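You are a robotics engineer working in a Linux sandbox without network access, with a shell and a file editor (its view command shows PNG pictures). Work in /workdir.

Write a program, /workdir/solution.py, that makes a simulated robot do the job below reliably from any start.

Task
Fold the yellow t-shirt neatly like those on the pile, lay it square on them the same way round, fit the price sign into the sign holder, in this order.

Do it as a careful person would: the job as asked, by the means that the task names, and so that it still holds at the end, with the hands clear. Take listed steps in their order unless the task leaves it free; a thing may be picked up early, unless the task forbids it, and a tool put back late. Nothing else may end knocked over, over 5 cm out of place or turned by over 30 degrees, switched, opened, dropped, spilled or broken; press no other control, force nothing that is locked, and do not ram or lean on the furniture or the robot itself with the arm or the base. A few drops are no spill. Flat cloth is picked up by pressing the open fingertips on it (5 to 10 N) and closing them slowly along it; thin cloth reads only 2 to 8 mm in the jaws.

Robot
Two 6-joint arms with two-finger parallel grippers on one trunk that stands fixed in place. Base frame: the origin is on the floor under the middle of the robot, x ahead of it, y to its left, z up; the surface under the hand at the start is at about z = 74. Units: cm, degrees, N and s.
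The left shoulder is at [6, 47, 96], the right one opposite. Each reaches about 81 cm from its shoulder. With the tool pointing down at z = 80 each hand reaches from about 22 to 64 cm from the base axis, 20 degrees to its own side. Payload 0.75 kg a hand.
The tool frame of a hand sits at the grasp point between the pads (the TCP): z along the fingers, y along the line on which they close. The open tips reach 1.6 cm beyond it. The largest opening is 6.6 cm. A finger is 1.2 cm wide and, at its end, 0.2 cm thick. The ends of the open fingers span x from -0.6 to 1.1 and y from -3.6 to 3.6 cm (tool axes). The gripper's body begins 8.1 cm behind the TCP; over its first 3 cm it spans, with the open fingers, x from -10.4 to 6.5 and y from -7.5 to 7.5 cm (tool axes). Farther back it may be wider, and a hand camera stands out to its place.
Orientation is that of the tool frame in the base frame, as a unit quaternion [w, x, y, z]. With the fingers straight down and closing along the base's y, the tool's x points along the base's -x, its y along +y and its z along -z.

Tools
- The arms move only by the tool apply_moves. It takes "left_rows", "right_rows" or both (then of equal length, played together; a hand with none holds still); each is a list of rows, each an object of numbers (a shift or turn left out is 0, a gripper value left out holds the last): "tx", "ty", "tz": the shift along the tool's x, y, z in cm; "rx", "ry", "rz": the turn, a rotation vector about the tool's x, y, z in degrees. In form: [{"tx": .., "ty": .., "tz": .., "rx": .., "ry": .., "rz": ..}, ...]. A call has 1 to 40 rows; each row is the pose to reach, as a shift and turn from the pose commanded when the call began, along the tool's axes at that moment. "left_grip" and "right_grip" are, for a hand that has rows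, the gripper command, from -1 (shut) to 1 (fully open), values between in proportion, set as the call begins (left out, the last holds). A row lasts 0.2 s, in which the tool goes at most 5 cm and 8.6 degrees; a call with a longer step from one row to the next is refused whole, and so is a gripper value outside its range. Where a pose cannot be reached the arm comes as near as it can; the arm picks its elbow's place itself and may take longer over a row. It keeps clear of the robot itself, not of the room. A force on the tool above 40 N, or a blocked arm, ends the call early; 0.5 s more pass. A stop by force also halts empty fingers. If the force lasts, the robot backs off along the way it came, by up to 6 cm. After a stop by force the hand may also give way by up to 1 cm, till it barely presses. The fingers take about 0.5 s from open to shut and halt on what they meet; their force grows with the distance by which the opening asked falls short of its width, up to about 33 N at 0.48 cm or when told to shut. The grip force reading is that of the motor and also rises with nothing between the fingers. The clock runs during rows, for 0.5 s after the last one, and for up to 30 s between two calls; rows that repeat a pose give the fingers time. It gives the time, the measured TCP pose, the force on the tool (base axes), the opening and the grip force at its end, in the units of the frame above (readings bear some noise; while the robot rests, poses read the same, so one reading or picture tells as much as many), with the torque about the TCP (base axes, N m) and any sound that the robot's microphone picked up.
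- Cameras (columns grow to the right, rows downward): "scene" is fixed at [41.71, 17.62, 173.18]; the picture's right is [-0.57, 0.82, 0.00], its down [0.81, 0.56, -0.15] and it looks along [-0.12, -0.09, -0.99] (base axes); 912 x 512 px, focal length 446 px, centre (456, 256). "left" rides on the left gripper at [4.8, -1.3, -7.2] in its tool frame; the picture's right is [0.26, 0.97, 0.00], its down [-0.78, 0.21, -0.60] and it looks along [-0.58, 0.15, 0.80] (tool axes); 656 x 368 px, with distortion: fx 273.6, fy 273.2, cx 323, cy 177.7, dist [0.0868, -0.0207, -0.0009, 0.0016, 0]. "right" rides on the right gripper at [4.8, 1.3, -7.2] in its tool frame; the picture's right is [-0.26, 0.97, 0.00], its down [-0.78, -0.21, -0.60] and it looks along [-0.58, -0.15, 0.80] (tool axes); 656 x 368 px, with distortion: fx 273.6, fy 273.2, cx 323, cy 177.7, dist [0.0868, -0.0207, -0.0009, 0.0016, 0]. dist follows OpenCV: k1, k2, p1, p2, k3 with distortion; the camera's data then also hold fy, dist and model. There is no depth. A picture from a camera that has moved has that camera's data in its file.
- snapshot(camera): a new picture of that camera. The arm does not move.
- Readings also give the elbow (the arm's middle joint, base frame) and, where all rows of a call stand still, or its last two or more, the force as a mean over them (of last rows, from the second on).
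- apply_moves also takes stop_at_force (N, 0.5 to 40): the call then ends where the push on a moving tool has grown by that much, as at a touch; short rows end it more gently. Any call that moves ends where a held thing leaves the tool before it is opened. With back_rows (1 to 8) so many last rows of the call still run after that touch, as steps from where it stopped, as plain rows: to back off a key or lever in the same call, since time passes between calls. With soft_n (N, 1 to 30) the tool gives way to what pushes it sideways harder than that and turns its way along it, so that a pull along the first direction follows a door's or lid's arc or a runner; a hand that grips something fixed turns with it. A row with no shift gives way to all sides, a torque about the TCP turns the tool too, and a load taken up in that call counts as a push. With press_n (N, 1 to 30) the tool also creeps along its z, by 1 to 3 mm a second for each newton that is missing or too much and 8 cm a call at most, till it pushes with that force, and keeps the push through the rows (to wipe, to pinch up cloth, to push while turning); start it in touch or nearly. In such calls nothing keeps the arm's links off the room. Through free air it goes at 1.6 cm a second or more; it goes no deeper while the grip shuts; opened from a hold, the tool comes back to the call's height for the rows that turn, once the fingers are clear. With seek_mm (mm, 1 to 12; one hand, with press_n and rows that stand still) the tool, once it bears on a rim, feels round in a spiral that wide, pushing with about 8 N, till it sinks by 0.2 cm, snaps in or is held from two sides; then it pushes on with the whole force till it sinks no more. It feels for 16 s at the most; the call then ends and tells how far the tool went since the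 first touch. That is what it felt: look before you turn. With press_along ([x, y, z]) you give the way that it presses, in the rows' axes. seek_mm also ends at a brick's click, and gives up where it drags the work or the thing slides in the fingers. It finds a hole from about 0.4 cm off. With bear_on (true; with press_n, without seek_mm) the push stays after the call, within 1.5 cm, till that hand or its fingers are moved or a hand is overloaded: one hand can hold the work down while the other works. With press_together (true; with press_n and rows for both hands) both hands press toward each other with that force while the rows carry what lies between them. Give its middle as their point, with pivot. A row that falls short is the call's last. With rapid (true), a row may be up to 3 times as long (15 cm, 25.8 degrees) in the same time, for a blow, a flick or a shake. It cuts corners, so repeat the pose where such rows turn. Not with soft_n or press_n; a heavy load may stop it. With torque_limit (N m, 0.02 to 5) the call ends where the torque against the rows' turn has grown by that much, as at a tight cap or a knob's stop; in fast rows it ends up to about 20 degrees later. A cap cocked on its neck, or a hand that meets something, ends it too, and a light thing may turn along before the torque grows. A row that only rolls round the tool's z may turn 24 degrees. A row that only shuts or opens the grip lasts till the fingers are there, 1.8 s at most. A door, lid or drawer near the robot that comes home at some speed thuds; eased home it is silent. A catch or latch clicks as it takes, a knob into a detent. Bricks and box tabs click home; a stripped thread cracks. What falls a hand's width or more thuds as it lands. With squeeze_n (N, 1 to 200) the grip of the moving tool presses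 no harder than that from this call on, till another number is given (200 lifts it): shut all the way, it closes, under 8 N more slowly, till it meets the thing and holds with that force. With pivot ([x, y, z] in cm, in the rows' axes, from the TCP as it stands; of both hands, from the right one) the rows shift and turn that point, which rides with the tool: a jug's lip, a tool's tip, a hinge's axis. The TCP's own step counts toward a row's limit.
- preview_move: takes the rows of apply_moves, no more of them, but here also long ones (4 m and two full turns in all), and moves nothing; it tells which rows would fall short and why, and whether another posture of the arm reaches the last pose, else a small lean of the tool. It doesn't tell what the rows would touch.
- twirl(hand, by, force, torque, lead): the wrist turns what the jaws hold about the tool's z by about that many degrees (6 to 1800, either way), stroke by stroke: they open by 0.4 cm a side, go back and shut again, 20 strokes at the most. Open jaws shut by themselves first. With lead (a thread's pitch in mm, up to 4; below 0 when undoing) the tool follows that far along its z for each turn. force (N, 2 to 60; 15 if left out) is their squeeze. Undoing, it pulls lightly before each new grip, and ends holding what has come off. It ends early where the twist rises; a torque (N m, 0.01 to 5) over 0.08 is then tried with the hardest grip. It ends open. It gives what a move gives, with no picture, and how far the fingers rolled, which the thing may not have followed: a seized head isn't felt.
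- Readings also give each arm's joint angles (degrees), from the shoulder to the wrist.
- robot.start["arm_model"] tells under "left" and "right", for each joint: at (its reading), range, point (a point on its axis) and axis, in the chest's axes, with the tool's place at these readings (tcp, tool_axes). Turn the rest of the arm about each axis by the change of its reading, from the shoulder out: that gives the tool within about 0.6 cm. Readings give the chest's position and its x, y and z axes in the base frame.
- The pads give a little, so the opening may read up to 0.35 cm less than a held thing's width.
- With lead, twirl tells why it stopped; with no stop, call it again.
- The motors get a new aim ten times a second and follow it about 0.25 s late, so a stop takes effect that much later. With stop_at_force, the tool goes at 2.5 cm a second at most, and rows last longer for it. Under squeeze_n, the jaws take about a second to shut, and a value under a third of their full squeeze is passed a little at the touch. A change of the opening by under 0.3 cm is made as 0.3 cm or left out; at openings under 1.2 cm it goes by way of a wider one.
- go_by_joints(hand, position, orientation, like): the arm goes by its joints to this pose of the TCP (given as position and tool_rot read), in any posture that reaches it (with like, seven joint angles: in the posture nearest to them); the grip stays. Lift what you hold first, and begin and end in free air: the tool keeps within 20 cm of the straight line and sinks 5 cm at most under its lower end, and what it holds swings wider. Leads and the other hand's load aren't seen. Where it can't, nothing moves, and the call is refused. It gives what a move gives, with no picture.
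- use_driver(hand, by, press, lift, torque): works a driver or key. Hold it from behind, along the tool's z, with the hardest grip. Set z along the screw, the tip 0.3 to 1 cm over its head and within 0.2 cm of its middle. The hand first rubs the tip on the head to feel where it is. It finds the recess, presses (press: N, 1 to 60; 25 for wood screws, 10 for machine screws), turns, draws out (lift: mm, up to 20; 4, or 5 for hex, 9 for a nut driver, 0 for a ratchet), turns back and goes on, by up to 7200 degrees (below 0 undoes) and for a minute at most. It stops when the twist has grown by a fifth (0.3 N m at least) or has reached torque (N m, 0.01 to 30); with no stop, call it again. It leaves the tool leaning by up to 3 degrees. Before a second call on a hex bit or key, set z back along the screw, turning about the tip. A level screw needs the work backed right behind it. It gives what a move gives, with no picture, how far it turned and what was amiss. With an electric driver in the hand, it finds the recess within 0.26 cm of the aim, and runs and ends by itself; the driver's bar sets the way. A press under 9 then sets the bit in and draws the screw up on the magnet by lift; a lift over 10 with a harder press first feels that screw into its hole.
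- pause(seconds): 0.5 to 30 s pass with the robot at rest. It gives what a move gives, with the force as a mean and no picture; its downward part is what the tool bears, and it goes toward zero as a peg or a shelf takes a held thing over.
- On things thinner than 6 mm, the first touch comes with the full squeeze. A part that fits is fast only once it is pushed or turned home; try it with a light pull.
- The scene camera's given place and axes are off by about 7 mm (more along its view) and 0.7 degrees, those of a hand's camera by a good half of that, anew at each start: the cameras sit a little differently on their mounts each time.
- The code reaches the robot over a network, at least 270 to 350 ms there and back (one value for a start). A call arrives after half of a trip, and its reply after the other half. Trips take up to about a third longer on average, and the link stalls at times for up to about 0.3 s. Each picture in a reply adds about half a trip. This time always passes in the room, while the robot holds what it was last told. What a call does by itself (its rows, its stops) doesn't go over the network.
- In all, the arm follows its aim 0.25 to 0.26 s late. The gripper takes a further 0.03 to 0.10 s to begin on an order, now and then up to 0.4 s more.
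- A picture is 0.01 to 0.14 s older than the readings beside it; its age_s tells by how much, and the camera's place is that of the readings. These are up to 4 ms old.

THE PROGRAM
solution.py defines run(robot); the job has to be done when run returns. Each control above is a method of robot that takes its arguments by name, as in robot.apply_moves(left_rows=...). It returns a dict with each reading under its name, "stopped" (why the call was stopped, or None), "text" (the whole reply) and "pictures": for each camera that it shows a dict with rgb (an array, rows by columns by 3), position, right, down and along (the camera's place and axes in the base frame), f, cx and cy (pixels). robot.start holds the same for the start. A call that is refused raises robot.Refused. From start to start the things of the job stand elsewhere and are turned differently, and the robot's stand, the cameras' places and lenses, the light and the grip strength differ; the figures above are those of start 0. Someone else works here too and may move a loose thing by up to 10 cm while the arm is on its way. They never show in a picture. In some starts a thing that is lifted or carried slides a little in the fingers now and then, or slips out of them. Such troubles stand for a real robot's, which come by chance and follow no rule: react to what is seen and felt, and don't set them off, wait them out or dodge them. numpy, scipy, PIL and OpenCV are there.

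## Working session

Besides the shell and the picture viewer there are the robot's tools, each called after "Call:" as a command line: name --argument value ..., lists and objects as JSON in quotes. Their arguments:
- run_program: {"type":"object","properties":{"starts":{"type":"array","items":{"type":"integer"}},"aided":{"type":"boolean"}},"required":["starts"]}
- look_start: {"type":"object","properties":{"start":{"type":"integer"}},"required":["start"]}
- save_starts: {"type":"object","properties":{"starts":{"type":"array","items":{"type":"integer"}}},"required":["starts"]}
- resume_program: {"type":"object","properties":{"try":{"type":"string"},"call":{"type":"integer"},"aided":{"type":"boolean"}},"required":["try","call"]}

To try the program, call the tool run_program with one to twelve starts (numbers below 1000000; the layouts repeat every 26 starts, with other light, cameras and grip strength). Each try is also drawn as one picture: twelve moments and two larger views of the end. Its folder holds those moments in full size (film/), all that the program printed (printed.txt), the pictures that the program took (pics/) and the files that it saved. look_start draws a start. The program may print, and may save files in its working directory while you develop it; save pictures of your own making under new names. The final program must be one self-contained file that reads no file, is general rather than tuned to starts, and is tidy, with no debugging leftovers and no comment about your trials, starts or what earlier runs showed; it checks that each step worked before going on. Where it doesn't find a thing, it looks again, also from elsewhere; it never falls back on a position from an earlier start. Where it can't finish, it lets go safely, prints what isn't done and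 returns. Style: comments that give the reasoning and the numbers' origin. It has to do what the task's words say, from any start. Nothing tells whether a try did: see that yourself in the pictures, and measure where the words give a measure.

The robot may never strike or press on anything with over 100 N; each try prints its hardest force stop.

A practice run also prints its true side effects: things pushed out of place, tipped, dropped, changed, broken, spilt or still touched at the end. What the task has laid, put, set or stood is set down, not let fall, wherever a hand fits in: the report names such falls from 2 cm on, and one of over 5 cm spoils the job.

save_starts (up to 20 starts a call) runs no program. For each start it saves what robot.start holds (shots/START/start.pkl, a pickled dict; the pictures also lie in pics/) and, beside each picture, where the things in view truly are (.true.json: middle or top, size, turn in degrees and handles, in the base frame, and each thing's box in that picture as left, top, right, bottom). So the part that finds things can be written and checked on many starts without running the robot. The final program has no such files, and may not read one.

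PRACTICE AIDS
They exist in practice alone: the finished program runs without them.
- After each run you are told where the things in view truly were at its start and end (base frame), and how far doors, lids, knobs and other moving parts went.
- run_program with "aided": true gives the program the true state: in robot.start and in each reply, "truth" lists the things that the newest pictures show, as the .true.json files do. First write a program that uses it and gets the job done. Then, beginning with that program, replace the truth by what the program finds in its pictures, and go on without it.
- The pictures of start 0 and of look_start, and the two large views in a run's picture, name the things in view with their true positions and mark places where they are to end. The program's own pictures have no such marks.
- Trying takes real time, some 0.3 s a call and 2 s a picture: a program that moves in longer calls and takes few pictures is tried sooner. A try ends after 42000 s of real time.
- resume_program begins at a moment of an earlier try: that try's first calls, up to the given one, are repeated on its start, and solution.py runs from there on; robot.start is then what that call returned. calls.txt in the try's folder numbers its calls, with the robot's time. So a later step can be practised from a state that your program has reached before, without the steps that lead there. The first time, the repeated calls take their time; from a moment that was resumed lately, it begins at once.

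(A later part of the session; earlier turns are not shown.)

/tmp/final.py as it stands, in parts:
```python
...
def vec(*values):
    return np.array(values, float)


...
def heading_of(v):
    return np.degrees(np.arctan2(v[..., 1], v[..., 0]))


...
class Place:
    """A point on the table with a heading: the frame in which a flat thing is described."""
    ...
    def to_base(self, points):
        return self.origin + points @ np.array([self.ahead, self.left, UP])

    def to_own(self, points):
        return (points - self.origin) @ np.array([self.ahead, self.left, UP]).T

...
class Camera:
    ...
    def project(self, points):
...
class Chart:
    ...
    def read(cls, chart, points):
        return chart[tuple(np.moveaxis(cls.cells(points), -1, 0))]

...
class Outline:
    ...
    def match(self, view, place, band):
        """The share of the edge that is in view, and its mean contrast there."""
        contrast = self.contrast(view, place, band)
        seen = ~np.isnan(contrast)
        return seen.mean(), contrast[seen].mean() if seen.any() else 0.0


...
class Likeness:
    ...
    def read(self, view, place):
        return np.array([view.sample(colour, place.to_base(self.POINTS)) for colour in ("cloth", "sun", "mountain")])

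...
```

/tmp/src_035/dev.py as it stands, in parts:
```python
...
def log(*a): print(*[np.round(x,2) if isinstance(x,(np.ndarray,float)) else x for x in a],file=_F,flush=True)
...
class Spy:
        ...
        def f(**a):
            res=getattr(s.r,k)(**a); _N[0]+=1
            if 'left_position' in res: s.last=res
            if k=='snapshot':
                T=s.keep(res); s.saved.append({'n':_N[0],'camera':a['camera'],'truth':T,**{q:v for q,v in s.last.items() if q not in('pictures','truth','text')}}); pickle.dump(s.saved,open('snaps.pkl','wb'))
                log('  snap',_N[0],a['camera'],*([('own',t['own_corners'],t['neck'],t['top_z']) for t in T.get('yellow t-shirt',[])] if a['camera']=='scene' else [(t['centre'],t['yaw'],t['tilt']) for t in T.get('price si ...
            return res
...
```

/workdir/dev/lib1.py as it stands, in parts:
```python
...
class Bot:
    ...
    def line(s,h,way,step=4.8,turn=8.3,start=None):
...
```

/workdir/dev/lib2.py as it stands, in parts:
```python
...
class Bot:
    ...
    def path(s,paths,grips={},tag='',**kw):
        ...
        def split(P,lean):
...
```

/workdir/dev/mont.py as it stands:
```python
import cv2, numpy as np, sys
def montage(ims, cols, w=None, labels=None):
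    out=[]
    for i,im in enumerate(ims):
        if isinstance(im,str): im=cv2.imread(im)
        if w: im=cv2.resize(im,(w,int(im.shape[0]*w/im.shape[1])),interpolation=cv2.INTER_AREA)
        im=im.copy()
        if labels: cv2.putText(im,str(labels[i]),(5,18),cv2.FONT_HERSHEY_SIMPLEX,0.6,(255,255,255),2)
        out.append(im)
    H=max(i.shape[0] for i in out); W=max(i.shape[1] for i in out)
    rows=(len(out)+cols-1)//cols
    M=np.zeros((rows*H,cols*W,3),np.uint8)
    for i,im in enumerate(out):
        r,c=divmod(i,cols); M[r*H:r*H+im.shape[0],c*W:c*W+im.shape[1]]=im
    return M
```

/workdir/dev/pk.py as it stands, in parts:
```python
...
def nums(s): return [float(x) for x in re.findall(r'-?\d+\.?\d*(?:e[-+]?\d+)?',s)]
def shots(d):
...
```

View /workdir/view/a.jpg

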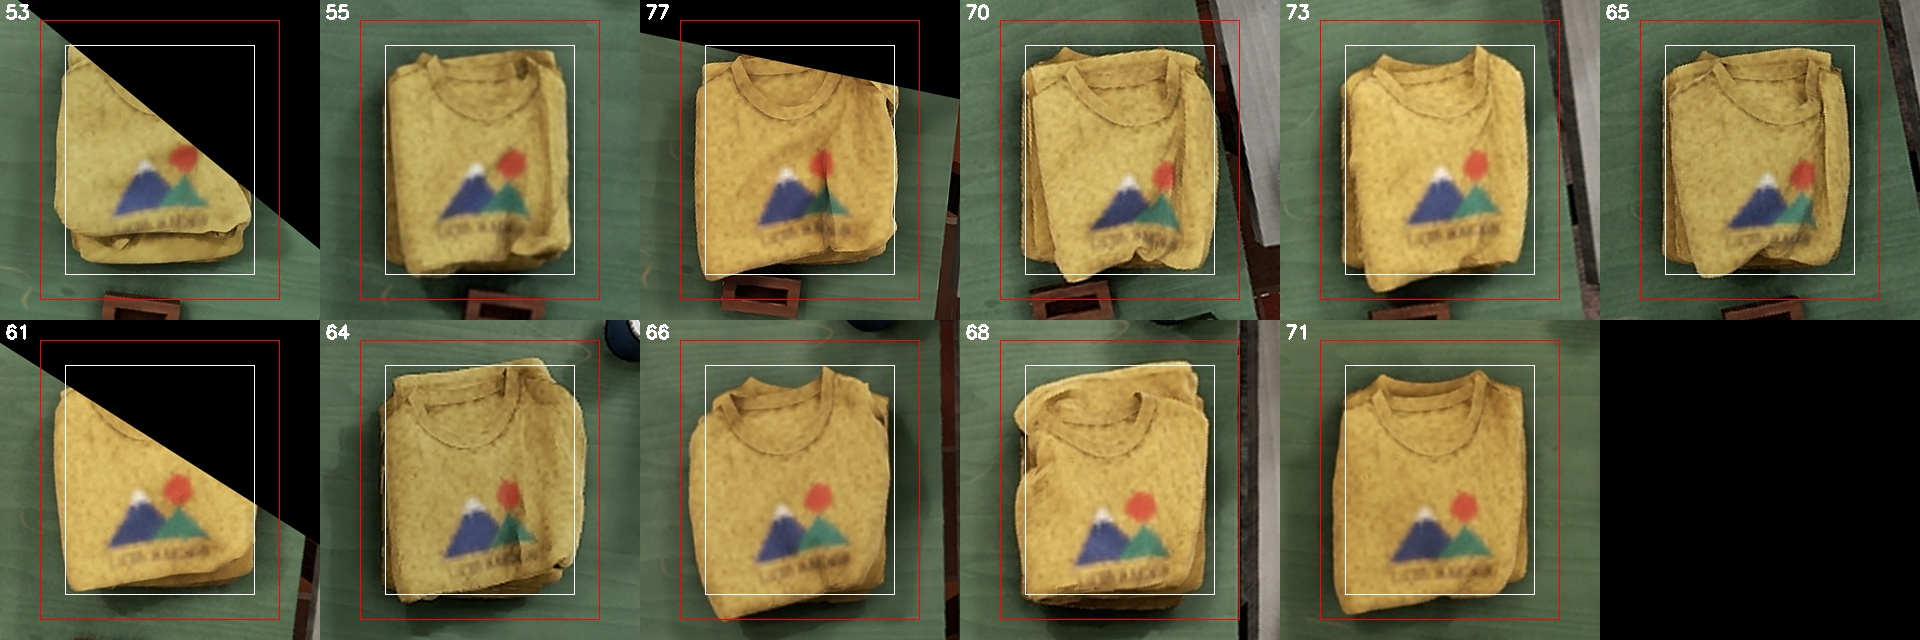

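```bash
cd /workdir && cat > dev/side.py <<'EOF'
"""side.py run "starts": hand camera pictures logged as SIDE"""
import sys,glob,re,cv2,numpy as np; sys.path.insert(0,'/workdir/dev')
from mont import montage
run=sys.argv[1]; L=[]
for n in sys.argv[2].split():
    d=f'/workdir/runs/{run}_start{n}'; lines=open(d+'/log.txt').read().split('\n')
    for h in('left','right'):
        fs=sorted(glob.glob(d+f'/pics/*_{h}.png')); cnt=np.cumsum([bool(re.match(r'  snap \d+ '+h,l)) for l in lines]); off=len(fs)-1-cnt[-1]
        for i,l in enumerate(lines):
            if l.startswith('SIDE '+h): im=cv2.imread(fs[cnt[i]+off]); L.append((im[0:300,100:560],n+h[0]))
cv2.imwrite('/workdir/view/b.jpg',montage([a for a,_ in L],4,None,[b for _,b in L]))
EOF
python3 dev/side.py 035 "53 55 77 70 73 65 61 64"; grep -n -B30 -A12 "^TROUBLE" runs/035_start54/log.txt | cut -c1-330
```

```text
46-[33 drag t=61.3 w=326] r [ 54.9 -19.7  79.4] e[-0.3 -0.  -0.7] F[-6 -2  8] o6.59 g0.1 q[70  1 54 -6] 
47-[34 drag t=64.7 w=331] r [55.9 -8.6 79.5] e[ 1.  -0.8  0. ] F[-5 -8  8] o6.56 g0.0 q[34 -1 71  5] 
48-[35 drag t=65.9 w=333] r [54.8 -8.4 83.3] e[-1.1  0.1 -4.1] F[ 2  1 -2] o6.59 g0.1 q[36 -1 75  5] 
49-[36 park t=67.2 w=334] r [55.1 -8.1 92.1] e[-0.7  0.5 -3.9] F[ 0  0 -2] o6.59 g0.0 q[36 -1 76  5] 
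50-[37 park t=69.5 w=335] r [ 32.5 -62.  109.2] e[ 0.5 -0.2 -0.8] F[ 4 -2  1] o6.59 g0.0 q[94  0 96  0] 
51-  snap 38 scene ('own', [[31.3, 31.0, 74.3], [37.9, 24.7, 74.1], [36.8, 12.7, 74.1], [39.0, 34.5, 74.1]], [44.9, 18.3, 74.6], 80.4)
52-   FIND PILE (55.8 -8.7 h1.0) 1.0 0.7855335
53-PILE want (55.2 -7.8 h1.7) got (55.8 -8.7 h1.0) 0.0
54-  snap 39 scene ('own', [[31.3, 31.0, 74.3], [37.9, 24.7, 74.1], [36.8, 12.7, 74.1], [39.0, 34.5, 74.1]], [44.9, 18.3, 74.6], 80.4)
55-   FIND PILE (55.8 -8.7 h1.0) 1.0 0.7861745
56-HEAP 323.5 [37.84 24.12  0.  ] [37.09 12.5   0.  ] [38.37 34.3   0.  ] 5.28 10.55 [35. 14.  0.]
57-TIPS 0.4 0.7
58-[40 hover t=77.6 w=342] r [36.9 12.2 91.8] e[-0.2 -0.5 -1.2] F[-2 -5 -1] o6.59 g0.1 q[40  0 60  0] | l [38.1 34.7 92.8] e[-0.4  0.4 -0.2] F[-3  1  0] o4.35 g0.0 q[112   0  65   0] 
59-  snap 41 scene ('own', [[31.3, 31.0, 74.3], [37.9, 24.7, 74.1], [36.8, 12.7, 74.1], [39.0, 34.5, 74.1]], [44.9, 18.3, 74.6], 80.4) ([56.4, -8.5], 1.0) ([56.2, -8.3], -2.0)
60-DISTURBED 0.0
61-[42 pinch t=81.2 w=345] l [38.6 34.3 78.4] e[-0.  -0.   0.1] F[2 0 1] o4.03 g0.1 q[120   1  39 -72] | r [36.8 11.7 77.8] e[-0.3 -0.2 -0.5] F[1 2 2] o4.0 g0.0 q[ 43  16  51 -36] 
62-[43 pinch t=82.7 w=359] l [38.5 34.3 76.2] e[-0. -0. -0.] F[0 0 3] o4.03 g0.0 q[120   1  35 -72] | r [37.2 11.9 76.3] e[-0.1 -0.3  0. ] F[ -6 -12   9] o3.94 g0.1 q[ 40  16  51 -36] 
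63-[44 pinch t=85.0 w=406] l [38.7 34.2 76. ] e[ 0.1 -0.1 -0.2] F[ 0  0 12] o3.94 g0.0 q[121   0  34 -72] 
64-[45 pinch t=86.6 w=433] l [38.6 34.3 76. ] e[-0.1  0.  -0. ] F[ 0 -1 10] o1.22 g3.4 q[121   0  34 -72] 
65-[46 shut_on_cloth t=88.1 w=463] l [38.5 34.3 76. ] e[-0.1  0.   0.3] F[ 0  0 13] o0.38 g32.8 q[121   0  34 -72] 
66-GRIP left [(0.38, 32.8)]
67-[47 pinch t=89.9 w=502] r [37.3 12.  76.3] e[-0.1 -0.2  0. ] F[-4 -7 10] o3.94 g0.1 q[ 40  16  51 -36] 
68-[48 pinch t=91.3 w=538] r [37.5 11.8 76.2] e[ 0.3 -0.1 -0.1] F[ 0 -4  8] o1.15 g0.0 q[ 40  16  50 -36] 
69-[49 shut_on_cloth t=92.8 w=574] r [37.7 11.9 76.2] e[0.1 0.  0.3] F[ 0 -6 12] o0.19 g3.9 q[ 40  16  50 -36] 
70-[50 shut_on_cloth t=95.1 w=633] r [37.7 11.9 76.5] e[0.2 0.  0.6] F[-1 -1  0] o0.26 g0.8 q[ 40  16  51 -36] 
71-[51 shut_on_cloth t=96.3 w=666] r [37.7 11.9 76.3] e[0.2 0.  0.3] F[3 4 3] o0.16 g32.8 q[ 40  16  50 -36] 
72-GRIP right [(0.19, 3.9), (0.16, 32.8)]
73-[52 carry t=101.7 w=951] l [55.8 30.4 93.4] e[-0.4 -0.1 -2.8] F[ 0 -3 -2] o0.32 g32.7 q[76  1 65 -1] | r [ 46.5 -11.1  93.4] e[-0.6  0.2 -2.9] F[ 1  2 -3] o0.16 g33.5 q[70  0 67  0] 
74-FLAT PLAN (29.0 26.1 h-15.0)
75-[53 carry t=103.3 w=1017] l [53.5 32.6 99.1] e[  8.6  -9.7 -17.9] F[-4  0 -1] o0.32 g33.0 q[77  1 71 -1] | r [43.7 -8.5 98.7] e[ 10.5  -8.  -18.6] F[0 3 1] o0.16 g32.4 q[68  0 70  0] ['stopped in row 4 (right hand): the force on the tool passed its limit at 40 N (the readings are from after the stop); the commanded pose is no
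76:TROUBLE the arms do not get through with the shirt
77-[54 let_go t=106.3 w=1064] l [39.2 34.2 98.2] e[ 0.6 -0.1 -0.9] F[ 4 -1  0] o0.29 g32.9 q[103   0  76 -71] | r [37.6 11.5 98.5] e[ 0.5 -0.5 -0.2] F[-5 -7 -2] o0.13 g33.1 q[ 35  14  66 -31] 
78-[55 let_go t=116.1 w=1190] l [39.4 34.  77.4] e[ 0.8 -0.3  0.5] F[1 0 5] o0.29 g32.8 q[120   1  36 -72] | r [37.6 11.8 77.1] e[ 0.5 -0.1  0.2] F[-1 -1  1] o0.13 g33.1 q[ 41  16  51 -36] 
79-[56 release t=117.5 w=1215] l [39.3 34.  77.2] e[ 0.7 -0.3  0.3] F[ 0 -1  2] o6.56 g0.0 q[120   1  36 -72] | r [37.6 11.8 77.1] e[ 0.5 -0.1  0.2] F[-2 -3  1] o6.59 g0.1 q[ 41  16  50 -36] 
80-[57 release t=119.0 w=1235] l [38.4 34.3 84.7] e[-0.1  0.1 -1.2] F[ 0  1 -3] o6.59 g0.1 q[118   0  51 -72] | r [37.2 11.2 83. ] e[ 0.1 -0.8 -2.9] F[ 0  0 -2] o6.59 g0.0 q[ 39  14  60 -33] 
81-[58 park t=120.3 w=1243] l [38.8 34.2 94.8] e[ 0.3  0.  -1.2] F[ 1 -1 -2] o6.59 g0.0 q[108   0  70 -72] | r [37.2 11.6 93. ] e[ 0.2 -0.4 -3. ] F[ 0  0 -2] o6.59 g0.1 q[ 34  14  67 -31] 
82-[59 park t=122.3 w=1245] l [ 32.5  62.  108.7] e[ 0.3  0.1 -1.3] F[ 2  1 -2] o6.59 g0.0 q[95  0 96  0] 
83-[60 park t=125.0 w=1247] r [ 32.5 -61.9 109.2] e[ 0.5 -0.1 -0.8] F[ 3 -2  1] o6.59 g0.1 q[94  0 96  0] 
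84-  snap 61 scene ('own', [[37.9, 39.6, 74.2], [45.1, 20.5, 74.6], [40.4, 12.0, 76.2], [36.1, 34.5, 75.0]], [40.0, 24.9, 75.0], 81.1)
85-PUSH Stroke(hand='left', start=array([54.64840186,  0.767889  ,  0.        ]), shift=array([ 0.12747333, -6.99883923, -0.        ]), heading=np.float64(-53.956558906406386), pile=(55.9 -15.6 h6.3))
86-[62 hover t=129.9 w=1251] l [54.7  4.  92.3] e[-0.2  0.4 -0.7] F[-5  5 -2] o6.59 g0.1 q[36  1 69  0] 
87-  snap 63 scene ('own', [[37.9, 39.6, 74.2], [45.1, 20.5, 74.6], [40.4, 12.0, 76.2], [36.1, 34.5, 75.0]], [40.0, 24.9, 75.0], 81.1) ([56.4, -8.5], 1.0) ([56.2, -8.3], -2.0)
88-DISTURBED 0.0
```

View /workdir/view/b.jpg

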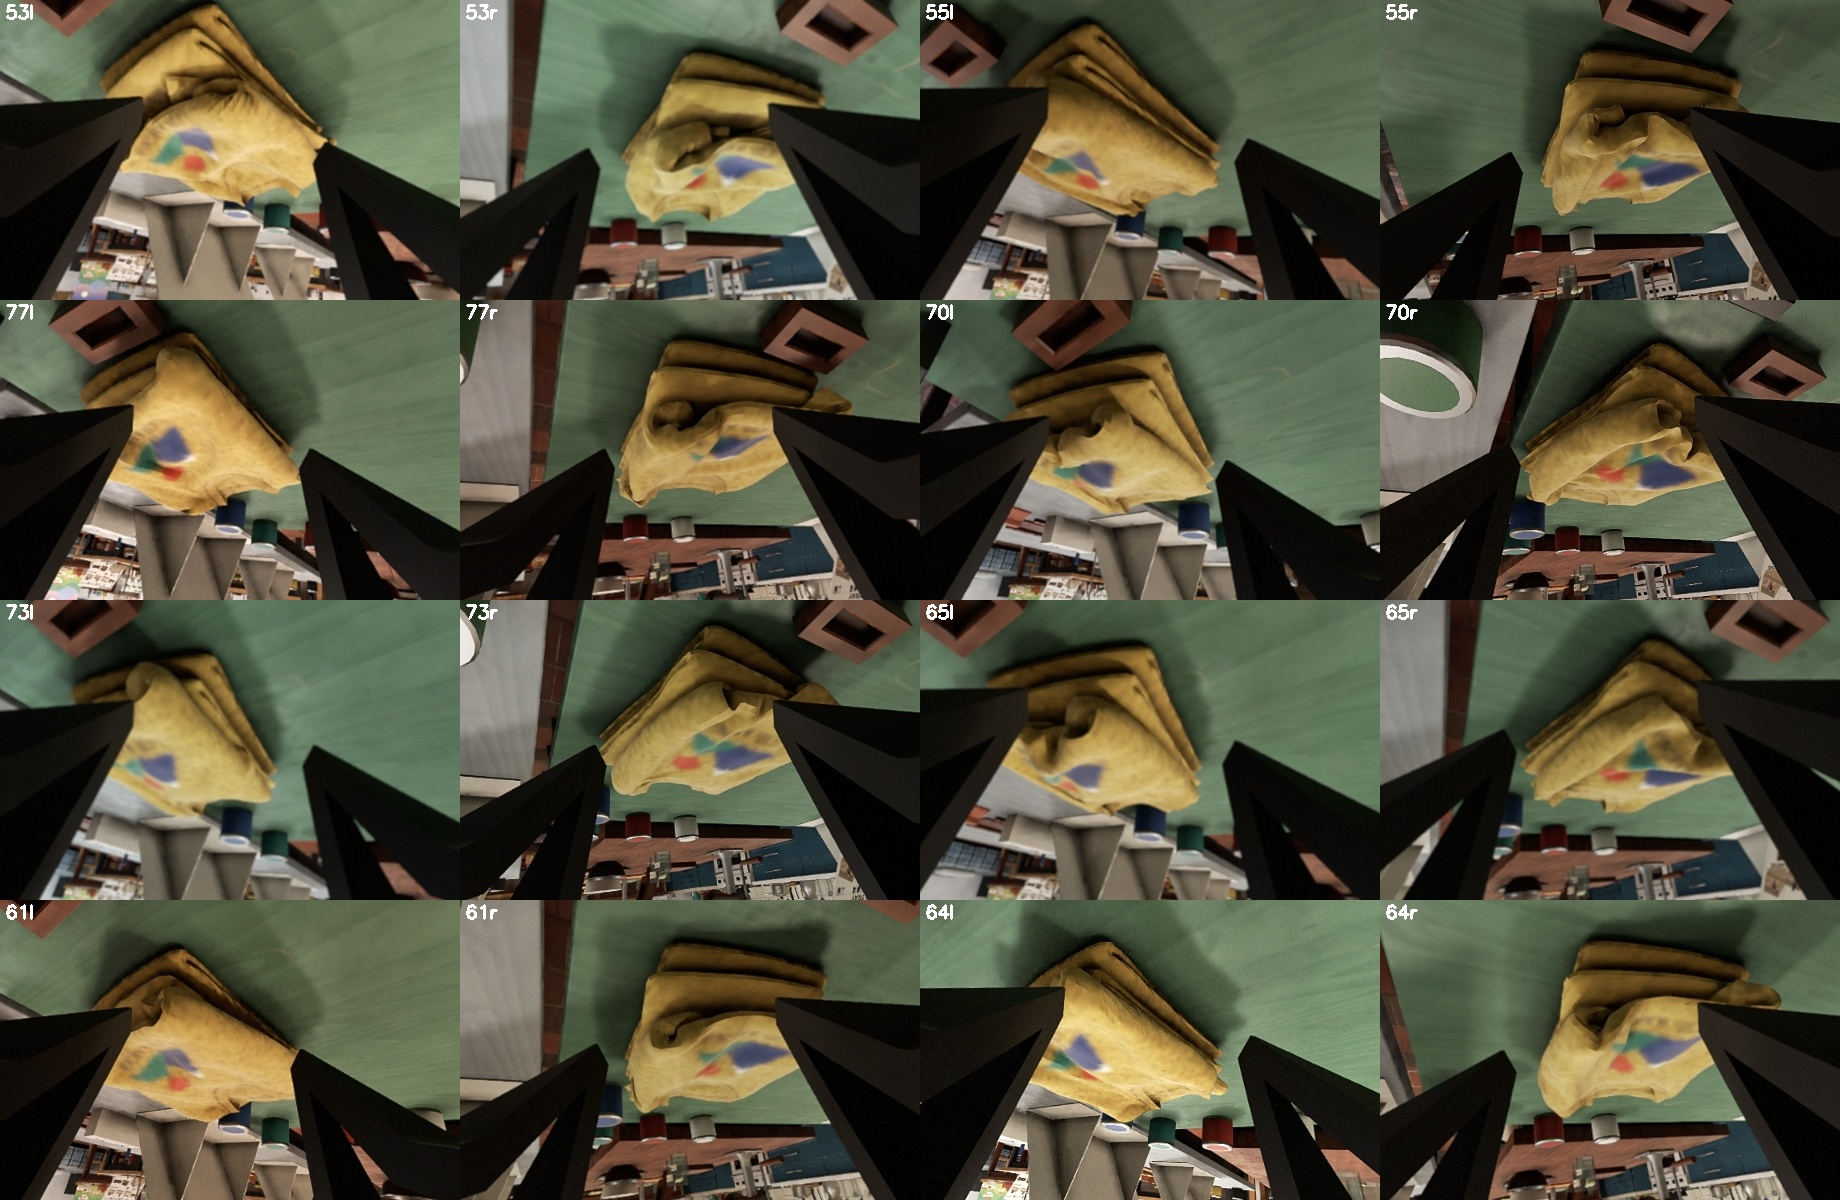

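```bash
cd /workdir && ls runs/035_start54 runs/035_start54/film; cat runs/035_start54/printed.txt; sed -n 50,58p runs/035_start54/calls.txt | cut -c1-600; grep -h "stopped" runs/03[2-5]_start*/log.txt | cut -c1-60,150-420 | head -40; grep -E "^SURVEY" runs/035_start54/log.txt
```

```text
runs/035_start54:
calls.txt
film
film.png
log.txt
pics
printed.txt
snaps.pkl
solution.py

runs/035_start54/film:
00_0s.png
01_11s.png
02_27s.png
03_38s.png
04_56s.png
05_71s.png
06_91s.png
07_125s.png
08_151s.png
09_181s.png
10_218s.png
11_249s.png
Not done: folding the t-shirt onto the pile; the arms do not get through with the shirt.
50 95.1 s apply_moves
51 96.3 s apply_moves
52 101.7 s apply_moves
53 103.3 s apply_moves
54 106.3 s apply_moves
55 116.1 s apply_moves
56 117.5 s apply_moves
57 119.0 s apply_moves
58 120.3 s apply_moves
[170 carry t=321.2 w=2665] l [ 48.1 -14.2 121.6] e[ 0.   0.1-1 -1] o0.31 g7.4 q[37 -1 39 -5] ['stopped in row 15 (left hand): the held thing left the tool; the commanded pose is now the measured one']
[192 return_pile t=365.6 w=3728] l [45.7 -5.6 77.4] e[-5.2 -rce on the tool passed its limit at 40 N (the readings are from after the stop); the commanded pose is now the mea']
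[74 pinch t=156.1 w=1770] l [69.6 18.7 75.8] e[ 0.2 -0.2  0.left the tool; the commanded pose is now the measured one']
[60 pinch t=137.7 w=1025] l [44.7 40.6 75.8] e[-0.  -0.   0.left the tool; the commanded pose is now the measured one']
[107 hover t=253.1 w=2621] r [ 60.7 -10.2  91.6] e[-2.4 -4.2 1] o2.49 g0.0 q[56  2 46  0] ['stopped in row 22 (left hand): the arm was blocked (arm near the other arm); the commanded pose is now the measured one']
[277 set_down t=550.3 w=3778] r [38.1 -4.4 76.4] e[-0.1 -0.4ing left the tool; the commanded pose is now the measured one']
[86 hover t=186.9 w=2088] r [59.  -8.5 92.2] e[-2.8 -5.4 -0.o2.51 g0.1 q[63  2 46  0] ['stopped in row 22 (left hand): the arm was blocked (arm near the other arm); the commanded pose is now the measured one']
[110 carry t=229.9 w=3049] l [ 49.2  -6.6 109.6] e[ 0.3 -3.1[ 1 -1  3] o0.47 g30.3 q[ 36   1  44 -20] ['stopped in row 3 (left hand): the arm was blocked (hand on the other arm); the commanded pose is now the measured one']
[67 pinch t=131.6 w=554] l [46.8 36.  75.8] e[0.1 0.  0.3] Feft the tool; the commanded pose is now the measured one']
[82 pinch t=168.8 w=824] l [50.5 38.2 75.8] e[ 0.1 -0.1  0.3ft the tool; the commanded pose is now the measured one']
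[139 pinch t=301.4 w=2777] l [47.6 -8.8 80.2] e[0.1 0.  0.3]left the tool; the commanded pose is now the measured one']
[123 pinch t=252.1 w=2301] l [49.5 -8.4 79.8] e[ 0.1 -0.   0ing left the tool; the commanded pose is now the measured one']
[134 carry t=275.1 w=2818] l [52.2  0.4 97.2] e[-0.3  3.4  2 0] o0.4 g32.6 q[40  0 27 -2] ['stopped in row 3 (left hand): the held thing left the tool; the commanded pose is now the measured one']
[127 carry t=257.2 w=2900] l [ 56.   -6.7 101.7] e[  0.3   13.6] F[-6 -4 -3] o0.32 g26.3 q[ 40  -2  31 -13] ['stopped in row 9 (left hand): the arm was blocked (hand on the other arm); the commanded pose is now the measured one']
[222 straddle t=408.4 w=3179] r [37.2 -0.8 77.8] e[-2.1  1.8ce on the tool passed its limit at 88 N (the readings are from after the stop); the commanded pose is now the me']
[75 pinch t=137.3 w=548] r [40.1 15.  76.2] e[-0.4  0.2  0.  the tool passed its limit at 40 N (the readings are from after the stop); the commanded pose is now the me']
[53 carry t=103.3 w=1017] l [53.5 32.6 99.1] e[  8.6  -9.7 -0 3 1] o0.16 g32.4 q[68  0 70  0] ['stopped in row 4 (right hand): the force on the tool passed its limit at 40 N (the readings are from after the stop); the commanded pose is now the me']
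[77 return_pile t=156.3 w=1275] l [52.7 -2.5 76.2] e[-0.1  3n the tool passed its limit at 40 N (the readings are from after the stop); the commanded pose is now the mea']
SURVEY (33.2 -19.6 h88.9) (37.6 -31.0 h102.4) (55.2 -19.8 h1.7) edge 23.25
```

```bash
cd /workdir && grep -h "^STATE laid" runs/035_start{53,61,68}/log.txt | cut -c1-700; grep -h "^FLAT (" runs/035_start{53,55,77,70,73,65,61,64,66,68,71}/log.txt | cut -c1-200; python3 dev/pk.py 035 "53 55 77 70 73 65 61 64 66 68 71" "^DOUBLED \(" 10 4
```

```text
STATE laid {'name': 'yellow t-shirt', 'centre': [57.0, -3.2, 79.5], 'corners': [[49.9, -12.8, 81.3], [66.3, -9.4, 80.9], [67.1, 6.8, 75.3], [48.1, 4.6, 79.5]], 'top_z': 83.2, 'own_corners': [[67.5, 1.9, 75.3], [61.6, -0.1, 78.8], [55.8, -1.6, 79.0], [54.4, -5.9, 78.2]], 'lies_open': 0.27, 'neck': [67.2, -2.0, 80.5]}
STATE laid {'name': 'yellow t-shirt', 'centre': [58.3, -6.3, 79.6], 'corners': [[53.1, -16.5, 80.1], [69.7, -14.7, 78.0], [65.9, 4.4, 77.9], [46.6, 0.3, 80.5]], 'top_z': 82.3, 'own_corners': [[67.3, -1.6, 78.3], [69.8, -12.6, 78.2], [60.8, -4.7, 79.4], [57.4, -7.8, 78.9]], 'lies_open': 0.28, 'neck': [68.4, -4.2, 79.8]}
STATE laid {'name': 'yellow t-shirt', 'centre': [52.4, -3.2, 79.6], 'corners': [[43.4, -9.9, 80.0], [64.9, -12.2, 78.1], [62.0, 5.6, 78.2], [42.3, 4.9, 79.7]], 'top_z': 82.3, 'own_corners': [[63.0, -0.1, 78.3], [65.4, -7.7, 78.3], [55.6, -1.3, 79.3], [48.6, -3.2, 78.2]], 'lies_open': 0.27, 'neck': [60.4, -1.1, 80.3]}
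FLAT (55.0 16.9 h-60.0) (51.6 33.8 h-81.6) 1.0 0.7574534 1.0 [24.38 -0.22 25.29  0.48]
FLAT (56.6 14.9 h-50.0) (48.6 31.4 h-64.3) 0.8 0.8119058 1.0 [26.15  0.34 27.17  1.63]
FLAT (56.3 17.9 h-55.0) (46.8 37.2 h-55.4) 0.99 0.79052126 1.0 [25.45  1.51 26.65  3.28]
FLAT (54.3 20.9 h-55.0) (38.9 40.7 h-55.4) 1.0 0.40099758 1.0 [26.21  0.23 27.36  1.91]
FLAT (55.0 16.9 h-60.0) (43.8 37.5 h-62.7) 0.96 0.677685 1.0 [26.23  0.95 27.43  2.62]
FLAT (52.5 13.8 h-65.0) (45.9 34.7 h-71.6) 1.0 0.68622017 1.0 [25.88 -0.07 26.99  1.66]
FLAT (56.8 17.8 h-45.0) (42.1 34.2 h-48.3) 1.0 0.68292797 1.0 [26.07  1.5  27.28  3.21]
FLAT (51.8 21.5 h-25.0) (32.0 30.6 h-24.0) 0.86 0.7209559 1.0 [26.52  1.28 27.72  2.94]
FLAT (55.0 16.9 h-60.0) (44.9 37.5 h-65.1) 1.0 0.70603144 1.0 None
FLAT (53.9 21.6 h-40.0) (36.9 36.9 h-41.7) 1.0 0.6476074 1.0 [26.42  0.15 27.42  1.64]
FLAT (55.9 19.0 h-30.0) (35.6 30.0 h-31.9) 0.96 0.6907978 0.95 [26.78  1.77 27.46  2.97]
```

View /workdir/view/a.jpg

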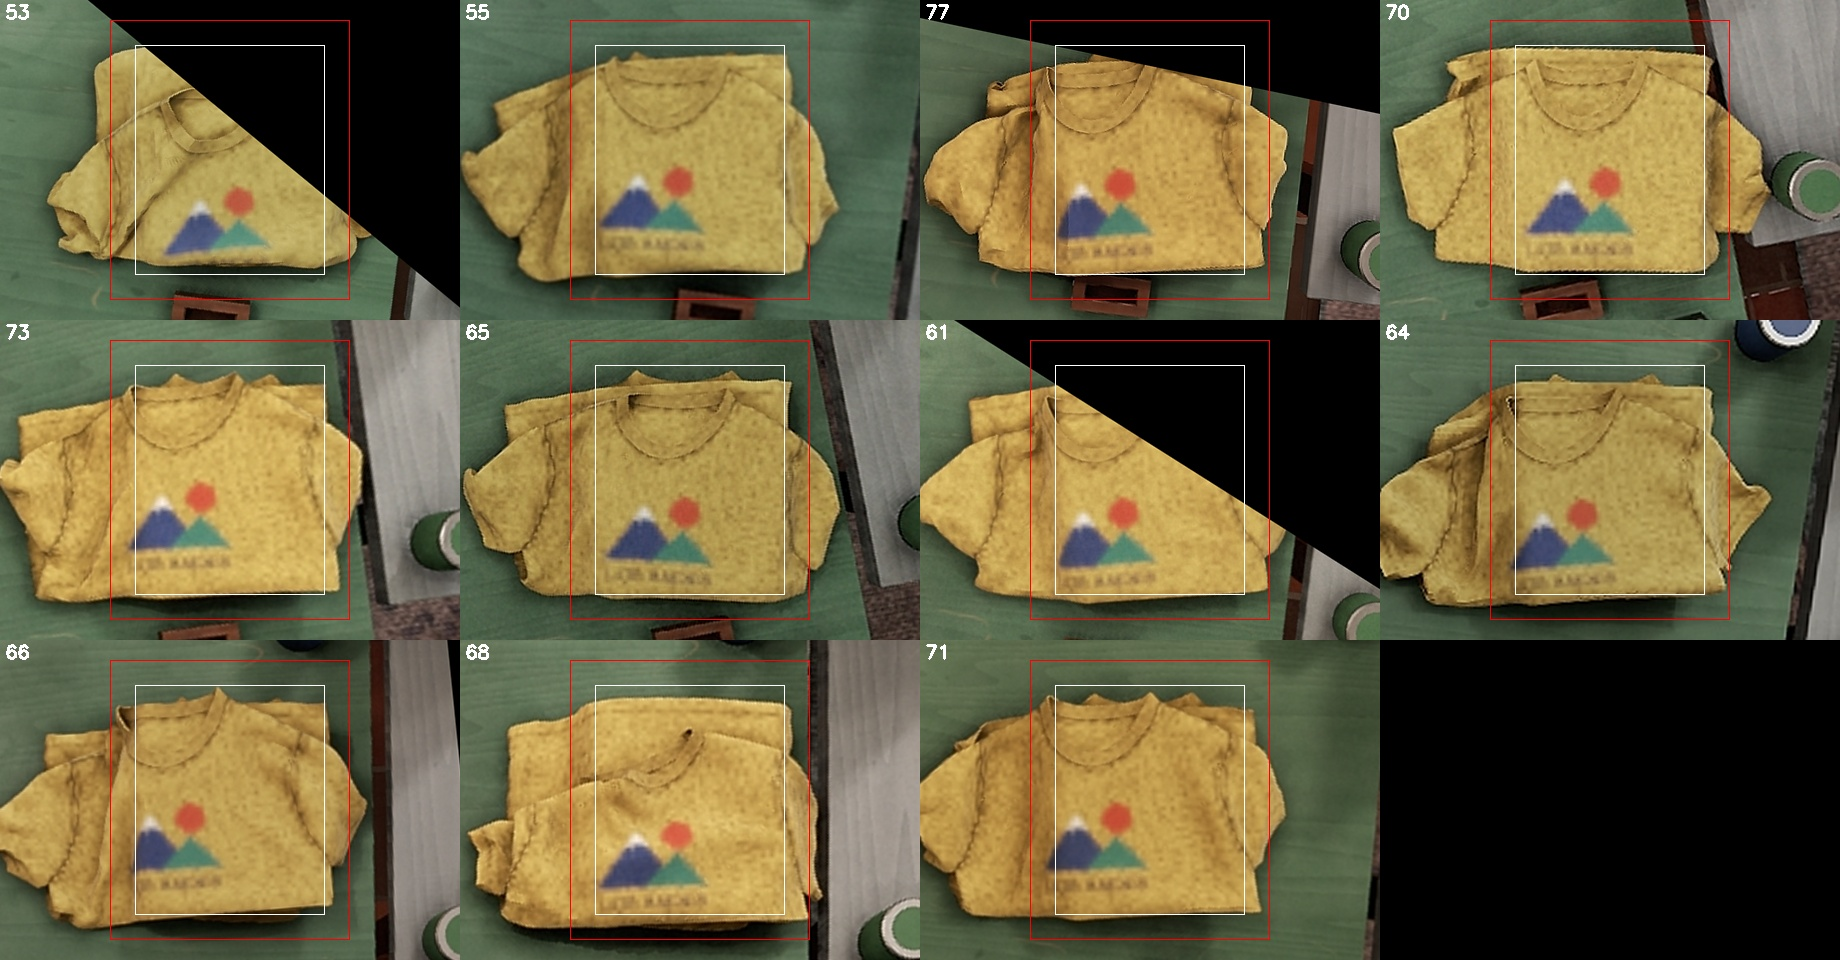

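```bash
cd /workdir && cat > dev/fl.py <<'EOF'
"""fl.py run "starts": the spread shirt in its own frame"""
import sys; sys.path.insert(0,'/workdir/dev')
from pk import *
run=sys.argv[1]; L=[]; s=7
for n in sys.argv[2].split():
    lines,get=shots(f'/workdir/runs/{run}_start{n}')
    for k,l in enumerate([l for l in lines if l.startswith('FLAT (')]):
        q=nums(l); P=Place(vec(q[3],q[4],0),q[5]); v=get(r'^FLAT \(',k)
        g=np.stack(np.meshgrid(np.arange(47,-5,-1/s),np.arange(28,-28,-1/s),74.3,indexing='ij'),-1)[:,:,0]
        uv=v.project(P.to_base(g)).astype(np.float32); im=cv2.remap(v.rgb,uv[...,0],uv[...,1],cv2.INTER_CUBIC)[...,::-1].copy()
        cv2.rectangle(im,(int(12.5*s),int(4.3*s)),(int(43.5*s),int(47*s)),(255,255,255),1); cv2.line(im,(0,int(24.65*s)),(56*s,int(24.65*s)),(0,0,255),1)
        L.append((im,n))
cv2.imwrite('/workdir/view/a.jpg',montage([a for a,_ in L],int(sys.argv[3]) if len(sys.argv)>3 else 4,None,[b for _,b in L]))
EOF
python3 dev/fl.py 035 "53 55 77 70 73 65 61 64 66 68 71"
```

```text
(no output)
```

View /workdir/view/a.jpg

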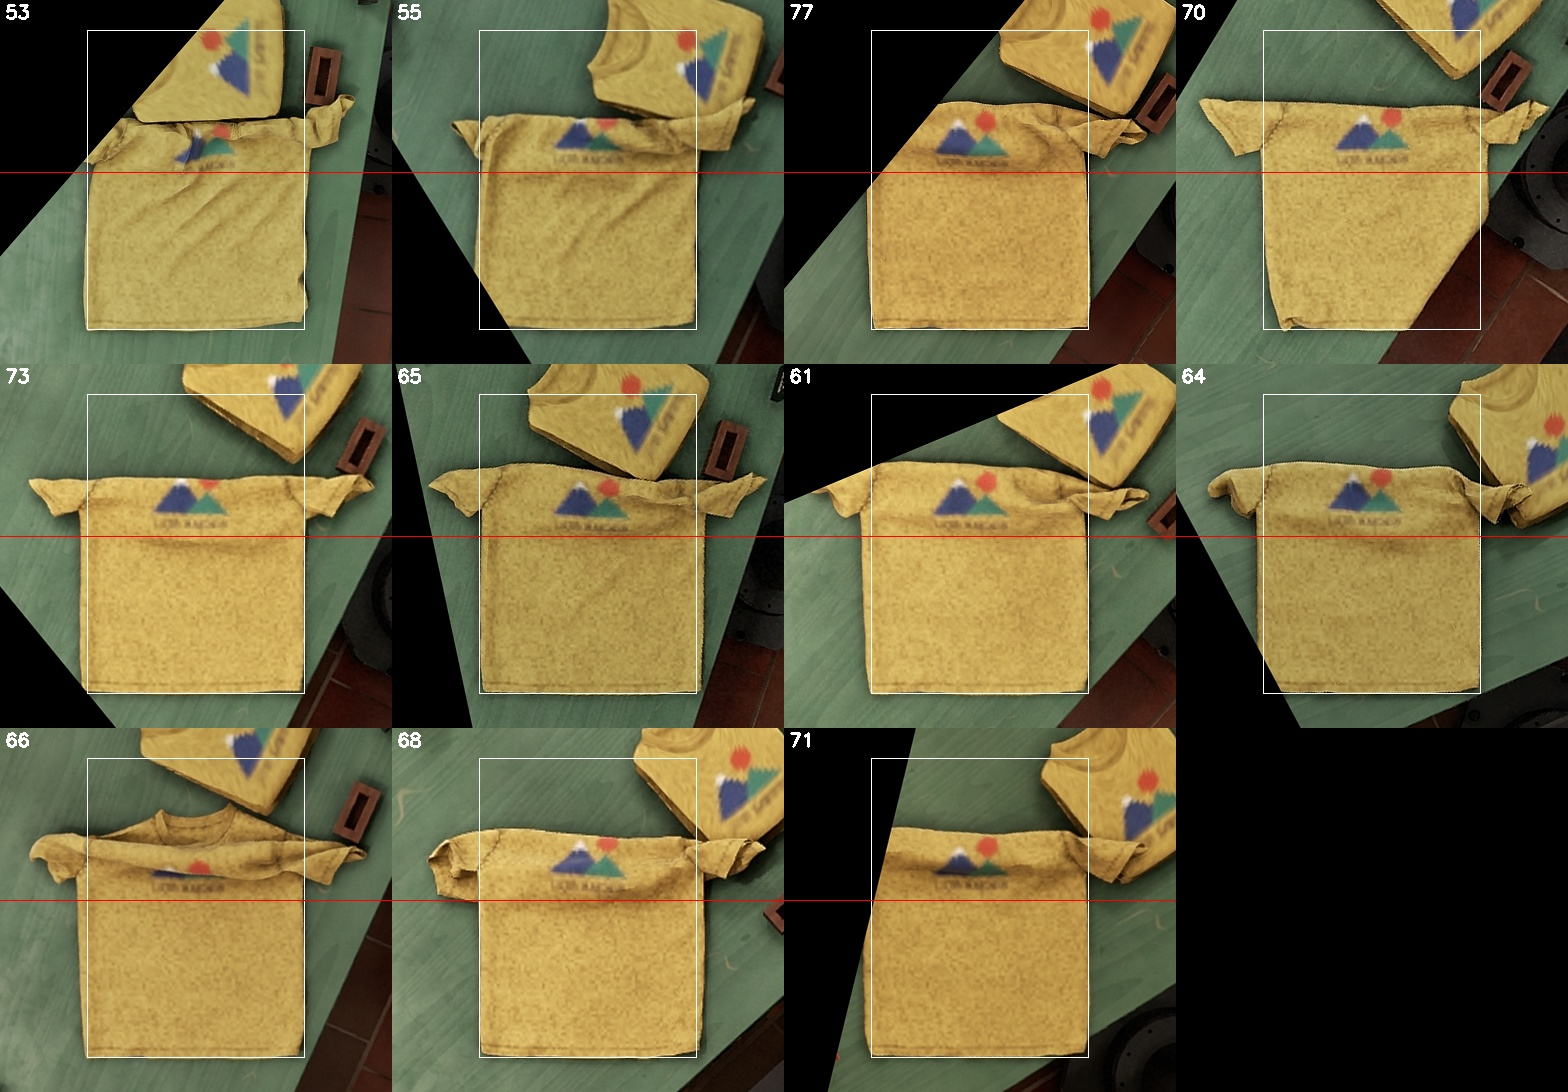

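```bash
cd /workdir && cat > dev/sp.py <<'EOF'
"""sp.py runs: sleeve pinch vs hang vs flat"""
import sys,glob,re,numpy as np
def nums(s): return [float(x) for x in re.findall(r'-?\d+\.?\d*(?:e[-+]?\d+)?',s)]
for run in sys.argv[1:]:
  for d in sorted(glob.glob(f'/workdir/runs/{run}_start*')):
    L=open(d+'/log.txt').read().split('\n')
    i=next((i for i,l in enumerate(L) if l.startswith('FLAT PLAN')),None)
    if i is None: continue
    c=[l for l in L[:i] if ' carry ' in l][-1]; o=re.findall(r' o(\d\.\d+)',c); e=re.findall(r'e\[([^\]]*)\]',c)
    tips=[l for l in L[:i] if l.startswith('TIPS')][-1]; heap=[l for l in L[:i] if l.startswith('HEAP')]; h=nums(heap[-1])
    hang=[l for l in L if l.startswith('HANG')]; f=[nums(l) for l in L if l.startswith('FLAT (')]
    j=next((k for k,l in enumerate(L) if l.startswith('DOUBLED PLAN')),None)
    so=re.findall(r' o(\d\.\d+)',next((l for l in L[j:] if ' carry ' in l),'')) if j else []
    print(run,d[-2:],'n',len(heap),'o',*o,'ey %.1f'%(nums(e[0])[1]-nums(e[1])[1]),tips[5:],'span %.0f h%.0f'%(np.hypot(h[7]-h[4],h[8]-h[5]),np.degrees(np.arctan2(h[8]-h[5],h[7]-h[4]))),'|',hang[0][11:] if hang else '','|', 'skew %.0f'%(f[0][5]-f[0][2]) if f else '', f[0][9] if f and len(f[0])>9 else '',*so)
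EOF
python3 dev/sp.py 033 034 035
```

```text
033 53 n 2 o 0.16 0.38 ey -0.3 1.3 0.5 span 21 h78 |  | skew -7 24.03 0.4 0.42
033 55 n 3 o 0.29 0.25 ey -0.6 0.5 0.7 span 22 h86 |  | skew -16 26.13 0.29 0.43
033 56 n 4 o 0.45 0.45 ey -0.4 1.1 0.9 span 26 h77 |  | skew -0 26.18 0.45 0.39
033 58 n 3 o 0.38 0.26 ey -0.2 0.8 1.1 span 22 h83 |  | skew -3 25.63 0.32 0.23
033 59 n 3 o 0.39 0.24 ey -0.4 0.7 0.7 span 22 h79 |  | skew -5 25.78 0.43 0.36
033 62 n 2 o 0.34 0.22 ey -0.4 0.4 0.7 span 22 h79 |  | skew -5 26.12 0.43 0.4
033 67 n 3 o 0.44 0.28 ey -0.1 1.4 0.3 span 24 h83 |  | skew -1 26.02 0.37 0.43
033 70 n 4 o 0.43 0.46 ey -0.1 1.3 1.6 span 27 h77 |  | skew 0 26.36 0.43 0.23
033 72 n 3 o 0.36 0.29 ey 0.0 1.2 1.4 span 23 h92 |  | skew -2 26.05 0.18 0.21
033 74 n 3 o 0.34 0.28 ey -0.2 1.1 0.9 span 23 h83 |  | skew -5 26.11 0.42 0.4
033 75 n 3 o 0.43 0.23 ey -0.5 0.6 0.4 span 25 h84 |  | skew -5 25.79 0.43 0.4
034 53 n 2 o 0.22 0.24 ey -0.4 1.5 0.7 span 21 h78 | lag -1.3 1,17,-28 -1,-11,-26 -1,-22,1 3,23,-3 1,4,-6 | skew -3  0.28 0.28
034 55 n 3 o 0.4 0.25 ey -0.5 0.5 0.6 span 22 h84 | lag -0.3 1,19,-27 -1,-10,-26 -1,-22,1 1,22,-1 1,2,-8 | skew 8  0.18 0.22
034 57 n 4 o 0.31 0.41 ey 0.5 0.4 0.4 span 24 h75 | lag -1.3 1,14,-26 -2,-15,-26 -2,-21,-1 1,22,2 2,0,-7 | skew 1 24.89 0.29 0.38
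034 60 n 3 o 0.3 0.24 ey -0.6 0.9 0.5 span 21 h82 | lag -0.8 -2,18,-27 0,-9,-27 -1,-22,0 0,23,-2 2,4,-9 | skew 6 25.89 0.26 0.18
034 63 n 2 o 0.24 0.43 ey -0.2 1.0 1.0 span 24 h79 | lag 0.1 1,14,-30 -1,-15,-27 -1,-23,0 1,23,-1 1,1,-7 | skew -7 25.66 0.29 0.29
034 65 n 3 o 0.3 0.25 ey -0.1 0.3 1.3 span 22 h75 | lag 0.7 0,15,-32 -1,-15,-31 -1,-22,0 1,22,-2 3,-1,-11 | skew -4 26.16 0.32 0.27
034 69 n 3 o 0.28 0.17 ey 0.4 0.8 0.7 span 24 h86 | lag -1.3 2,19,-29 -2,-9,-31 0,-22,-2 1,22,1 2,3,-8 | skew -5 25.76 0.28 0.3
034 70 n 4 o 0.33 0.3 ey 0.7 0.9 1.7 span 28 h78 | lag -0.5 0,14,-32 -2,-14,-31 -1,-22,-1 2,23,2 1,0,-10 | skew 4 26.61 0.23 0.3
034 72 n 3 o 0.29 0.29 ey 0.5 1.3 1.4 span 22 h96 | lag -1.2 2,17,-29 0,-11,-31 0,-22,-2 1,21,1 5,0,-11 | skew -3 25.8 0.31 0.29
034 73 n 3 o 0.3 0.3 ey 0.5 0.7 0.9 span 24 h73 | lag -0.8 1,16,-29 -3,-13,-30 -2,-22,-1 1,22,0 2,-2,-10 | skew -2 26.18 0.3 0.32
034 75 n 3 o 0.26 0.23 ey -0.9 0.7 1.0 span 25 h82 | lag -0.1 1,14,-31 -1,-15,-28 -1,-23,1 0,21,-1 4,2,-5 | skew -6 26.02 0.23 0.26
034 77 n 4 o 0.33 0.3 ey 0.3 1.0 0.5 span 24 h82 | lag -0.8 2,17,-27 -3,-11,-29 -1,-22,-1 1,21,2 2,1,-8 | skew -4 25.59 0.3 0.3
035 53 n 3 o 0.22 0.26 ey -0.8 1.4 0.8 span 21 h78 | lag -1.7 -1,18,-27 -2,-11,-26 -1,-22,0 0,22,-3 1,3,-6 | skew -22 24.38 0.18 0.28
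035 54 n 3 o 0.32 0.16 ey -0.3 0.4 0.7 span 22 h87 |  |  
035 55 n 3 o 0.29 0.22 ey -0.3 0.4 0.8 span 22 h86 | lag -0.8 -1,20,-26 -3,-9,-26 -1,-21,1 0,22,-2 1,3,-9 | skew -14 26.15 0.29 0.29
035 61 n 3 o 0.31 0.27 ey -0.2 0.9 0.7 span 24 h85 | lag 0.1 0,14,-31 -2,-14,-28 -1,-22,1 1,22,0 3,0,-9 | skew -3 26.07 0.31 0.31
035 64 n 3 o 0.31 0.25 ey 0.0 1.1 0.9 span 22 h87 | lag -0.1 0,17,-29 -1,-13,-29 -1,-23,0 1,22,1 2,1,-9 | skew 1 26.52 0.31 0.22
035 65 n 3 o 0.28 0.3 ey 0.0 0.3 1.0 span 22 h77 | lag -0.2 1,16,-30 -2,-13,-29 -1,-22,0 1,23,-1 2,1,-9 | skew -7 25.88 0.3 0.34
035 66 n 3 o 0.3 0.26 ey 0.1 0.9 1.0 span 25 h85 | lag -0.1 0,14,-30 -3,-15,-27 -1,-23,1 1,22,-2 5,0,-6 | skew -5  0.24 0.18
035 68 n 3 o 0.19 0.24 ey 0.2 0.1 0.9 span 23 h85 | lag 0.5 1,15,-31 -1,-14,-28 -1,-22,0 -1,20,-4 3,1,-9 | skew -2 26.42 0.19 0.29
035 70 n 4 o 0.36 0.33 ey 0.3 1.2 1.7 span 27 h76 | lag -0.1 -2,11,-33 -2,-18,-29 -1,-22,1 2,23,-1 -1,-1,-10 | skew -0 26.21 0.4 0.3
035 71 n 3 o 0.29 0.23 ey -0.4 0.3 1.0 span 22 h86 | lag 0.2 1,16,-31 0,-13,-29 0,-22,0 1,22,-1 4,2,-9 | skew -2 26.78 0.22 0.23
035 73 n 3 o 0.32 0.3 ey -0.0 0.6 0.5 span 24 h73 | lag -0.0 -1,14,-31 -4,-16,-29 -1,-23,1 0,22,-2 0,-2,-11 | skew -3 26.23 0.3 0.27
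035 77 n 3 o 0.33 0.22 ey 0.1 1.0 0.5 span 22 h83 | lag -0.2 -1,15,-29 -4,-14,-27 -1,-23,2 1,22,0 1,2,-6 | skew -0 25.45 0.22 0.26
```

```bash
cd /workdir && cat > dev/hv.py <<'EOF'
"""hv.py "run:start ...": the heap at the last look, with pinch spots and true tips"""
import sys; sys.path.insert(0,'/workdir/dev')
from pk import *
L=[]; s=11
for a in sys.argv[1].split():
    run,n=a.split(':'); lines,get=shots(f'/workdir/runs/{run}_start{n}')
    i=next(i for i,l in enumerate(lines) if l.startswith('FLAT PLAN')); H=[k for k,l in enumerate(lines[:i]) if l.startswith('HEAP')]; h=nums(lines[H[-1]]); v=get('^HEAP',len(H)-1)
    R,Lf=vec(*h[4:7]),vec(*h[7:10]); P=Place((R+Lf)/2,heading_of(Lf-R)-90)
    g=np.stack(np.meshgrid(np.arange(14,-14,-1/s),np.arange(19,-16,-1/s),74.3,indexing='ij'),-1)[:,:,0]
    uv=v.project(P.to_base(g)).astype(np.float32); im=cv2.remap(v.rgb,uv[...,0],uv[...,1],cv2.INTER_CUBIC)[...,::-1].copy()
    px=lambda p:(int((19-P.to_own(p)[1])*s),int((14-P.to_own(p)[0])*s))
    for p in(R,Lf): cv2.line(im,px(p-2*P.left),px(p+2*P.left),(0,0,255),1)
    t=nums([l for l in lines[:H[-1]] if "'own'" in l][-1].split("'own'")[1])
    for k,c in((0,(255,255,255)),(1,(0,0,0)),(2,(255,0,0)),(3,(255,0,0)),(4,(255,0,255))): cv2.circle(im,px(vec(*t[3*k:3*k+3])),3,c,-1)
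    L.append((im,a))
cv2.imwrite('/workdir/view/a.jpg',montage([a for a,_ in L],5,None,[b for _,b in L]))
EOF
python3 dev/hv.py "035:53 034:53 035:55 034:60 035:68 035:54 035:66 035:73 035:65 035:61 035:64 035:71 035:77 035:70 034:72"
```

```text
(no output)
```

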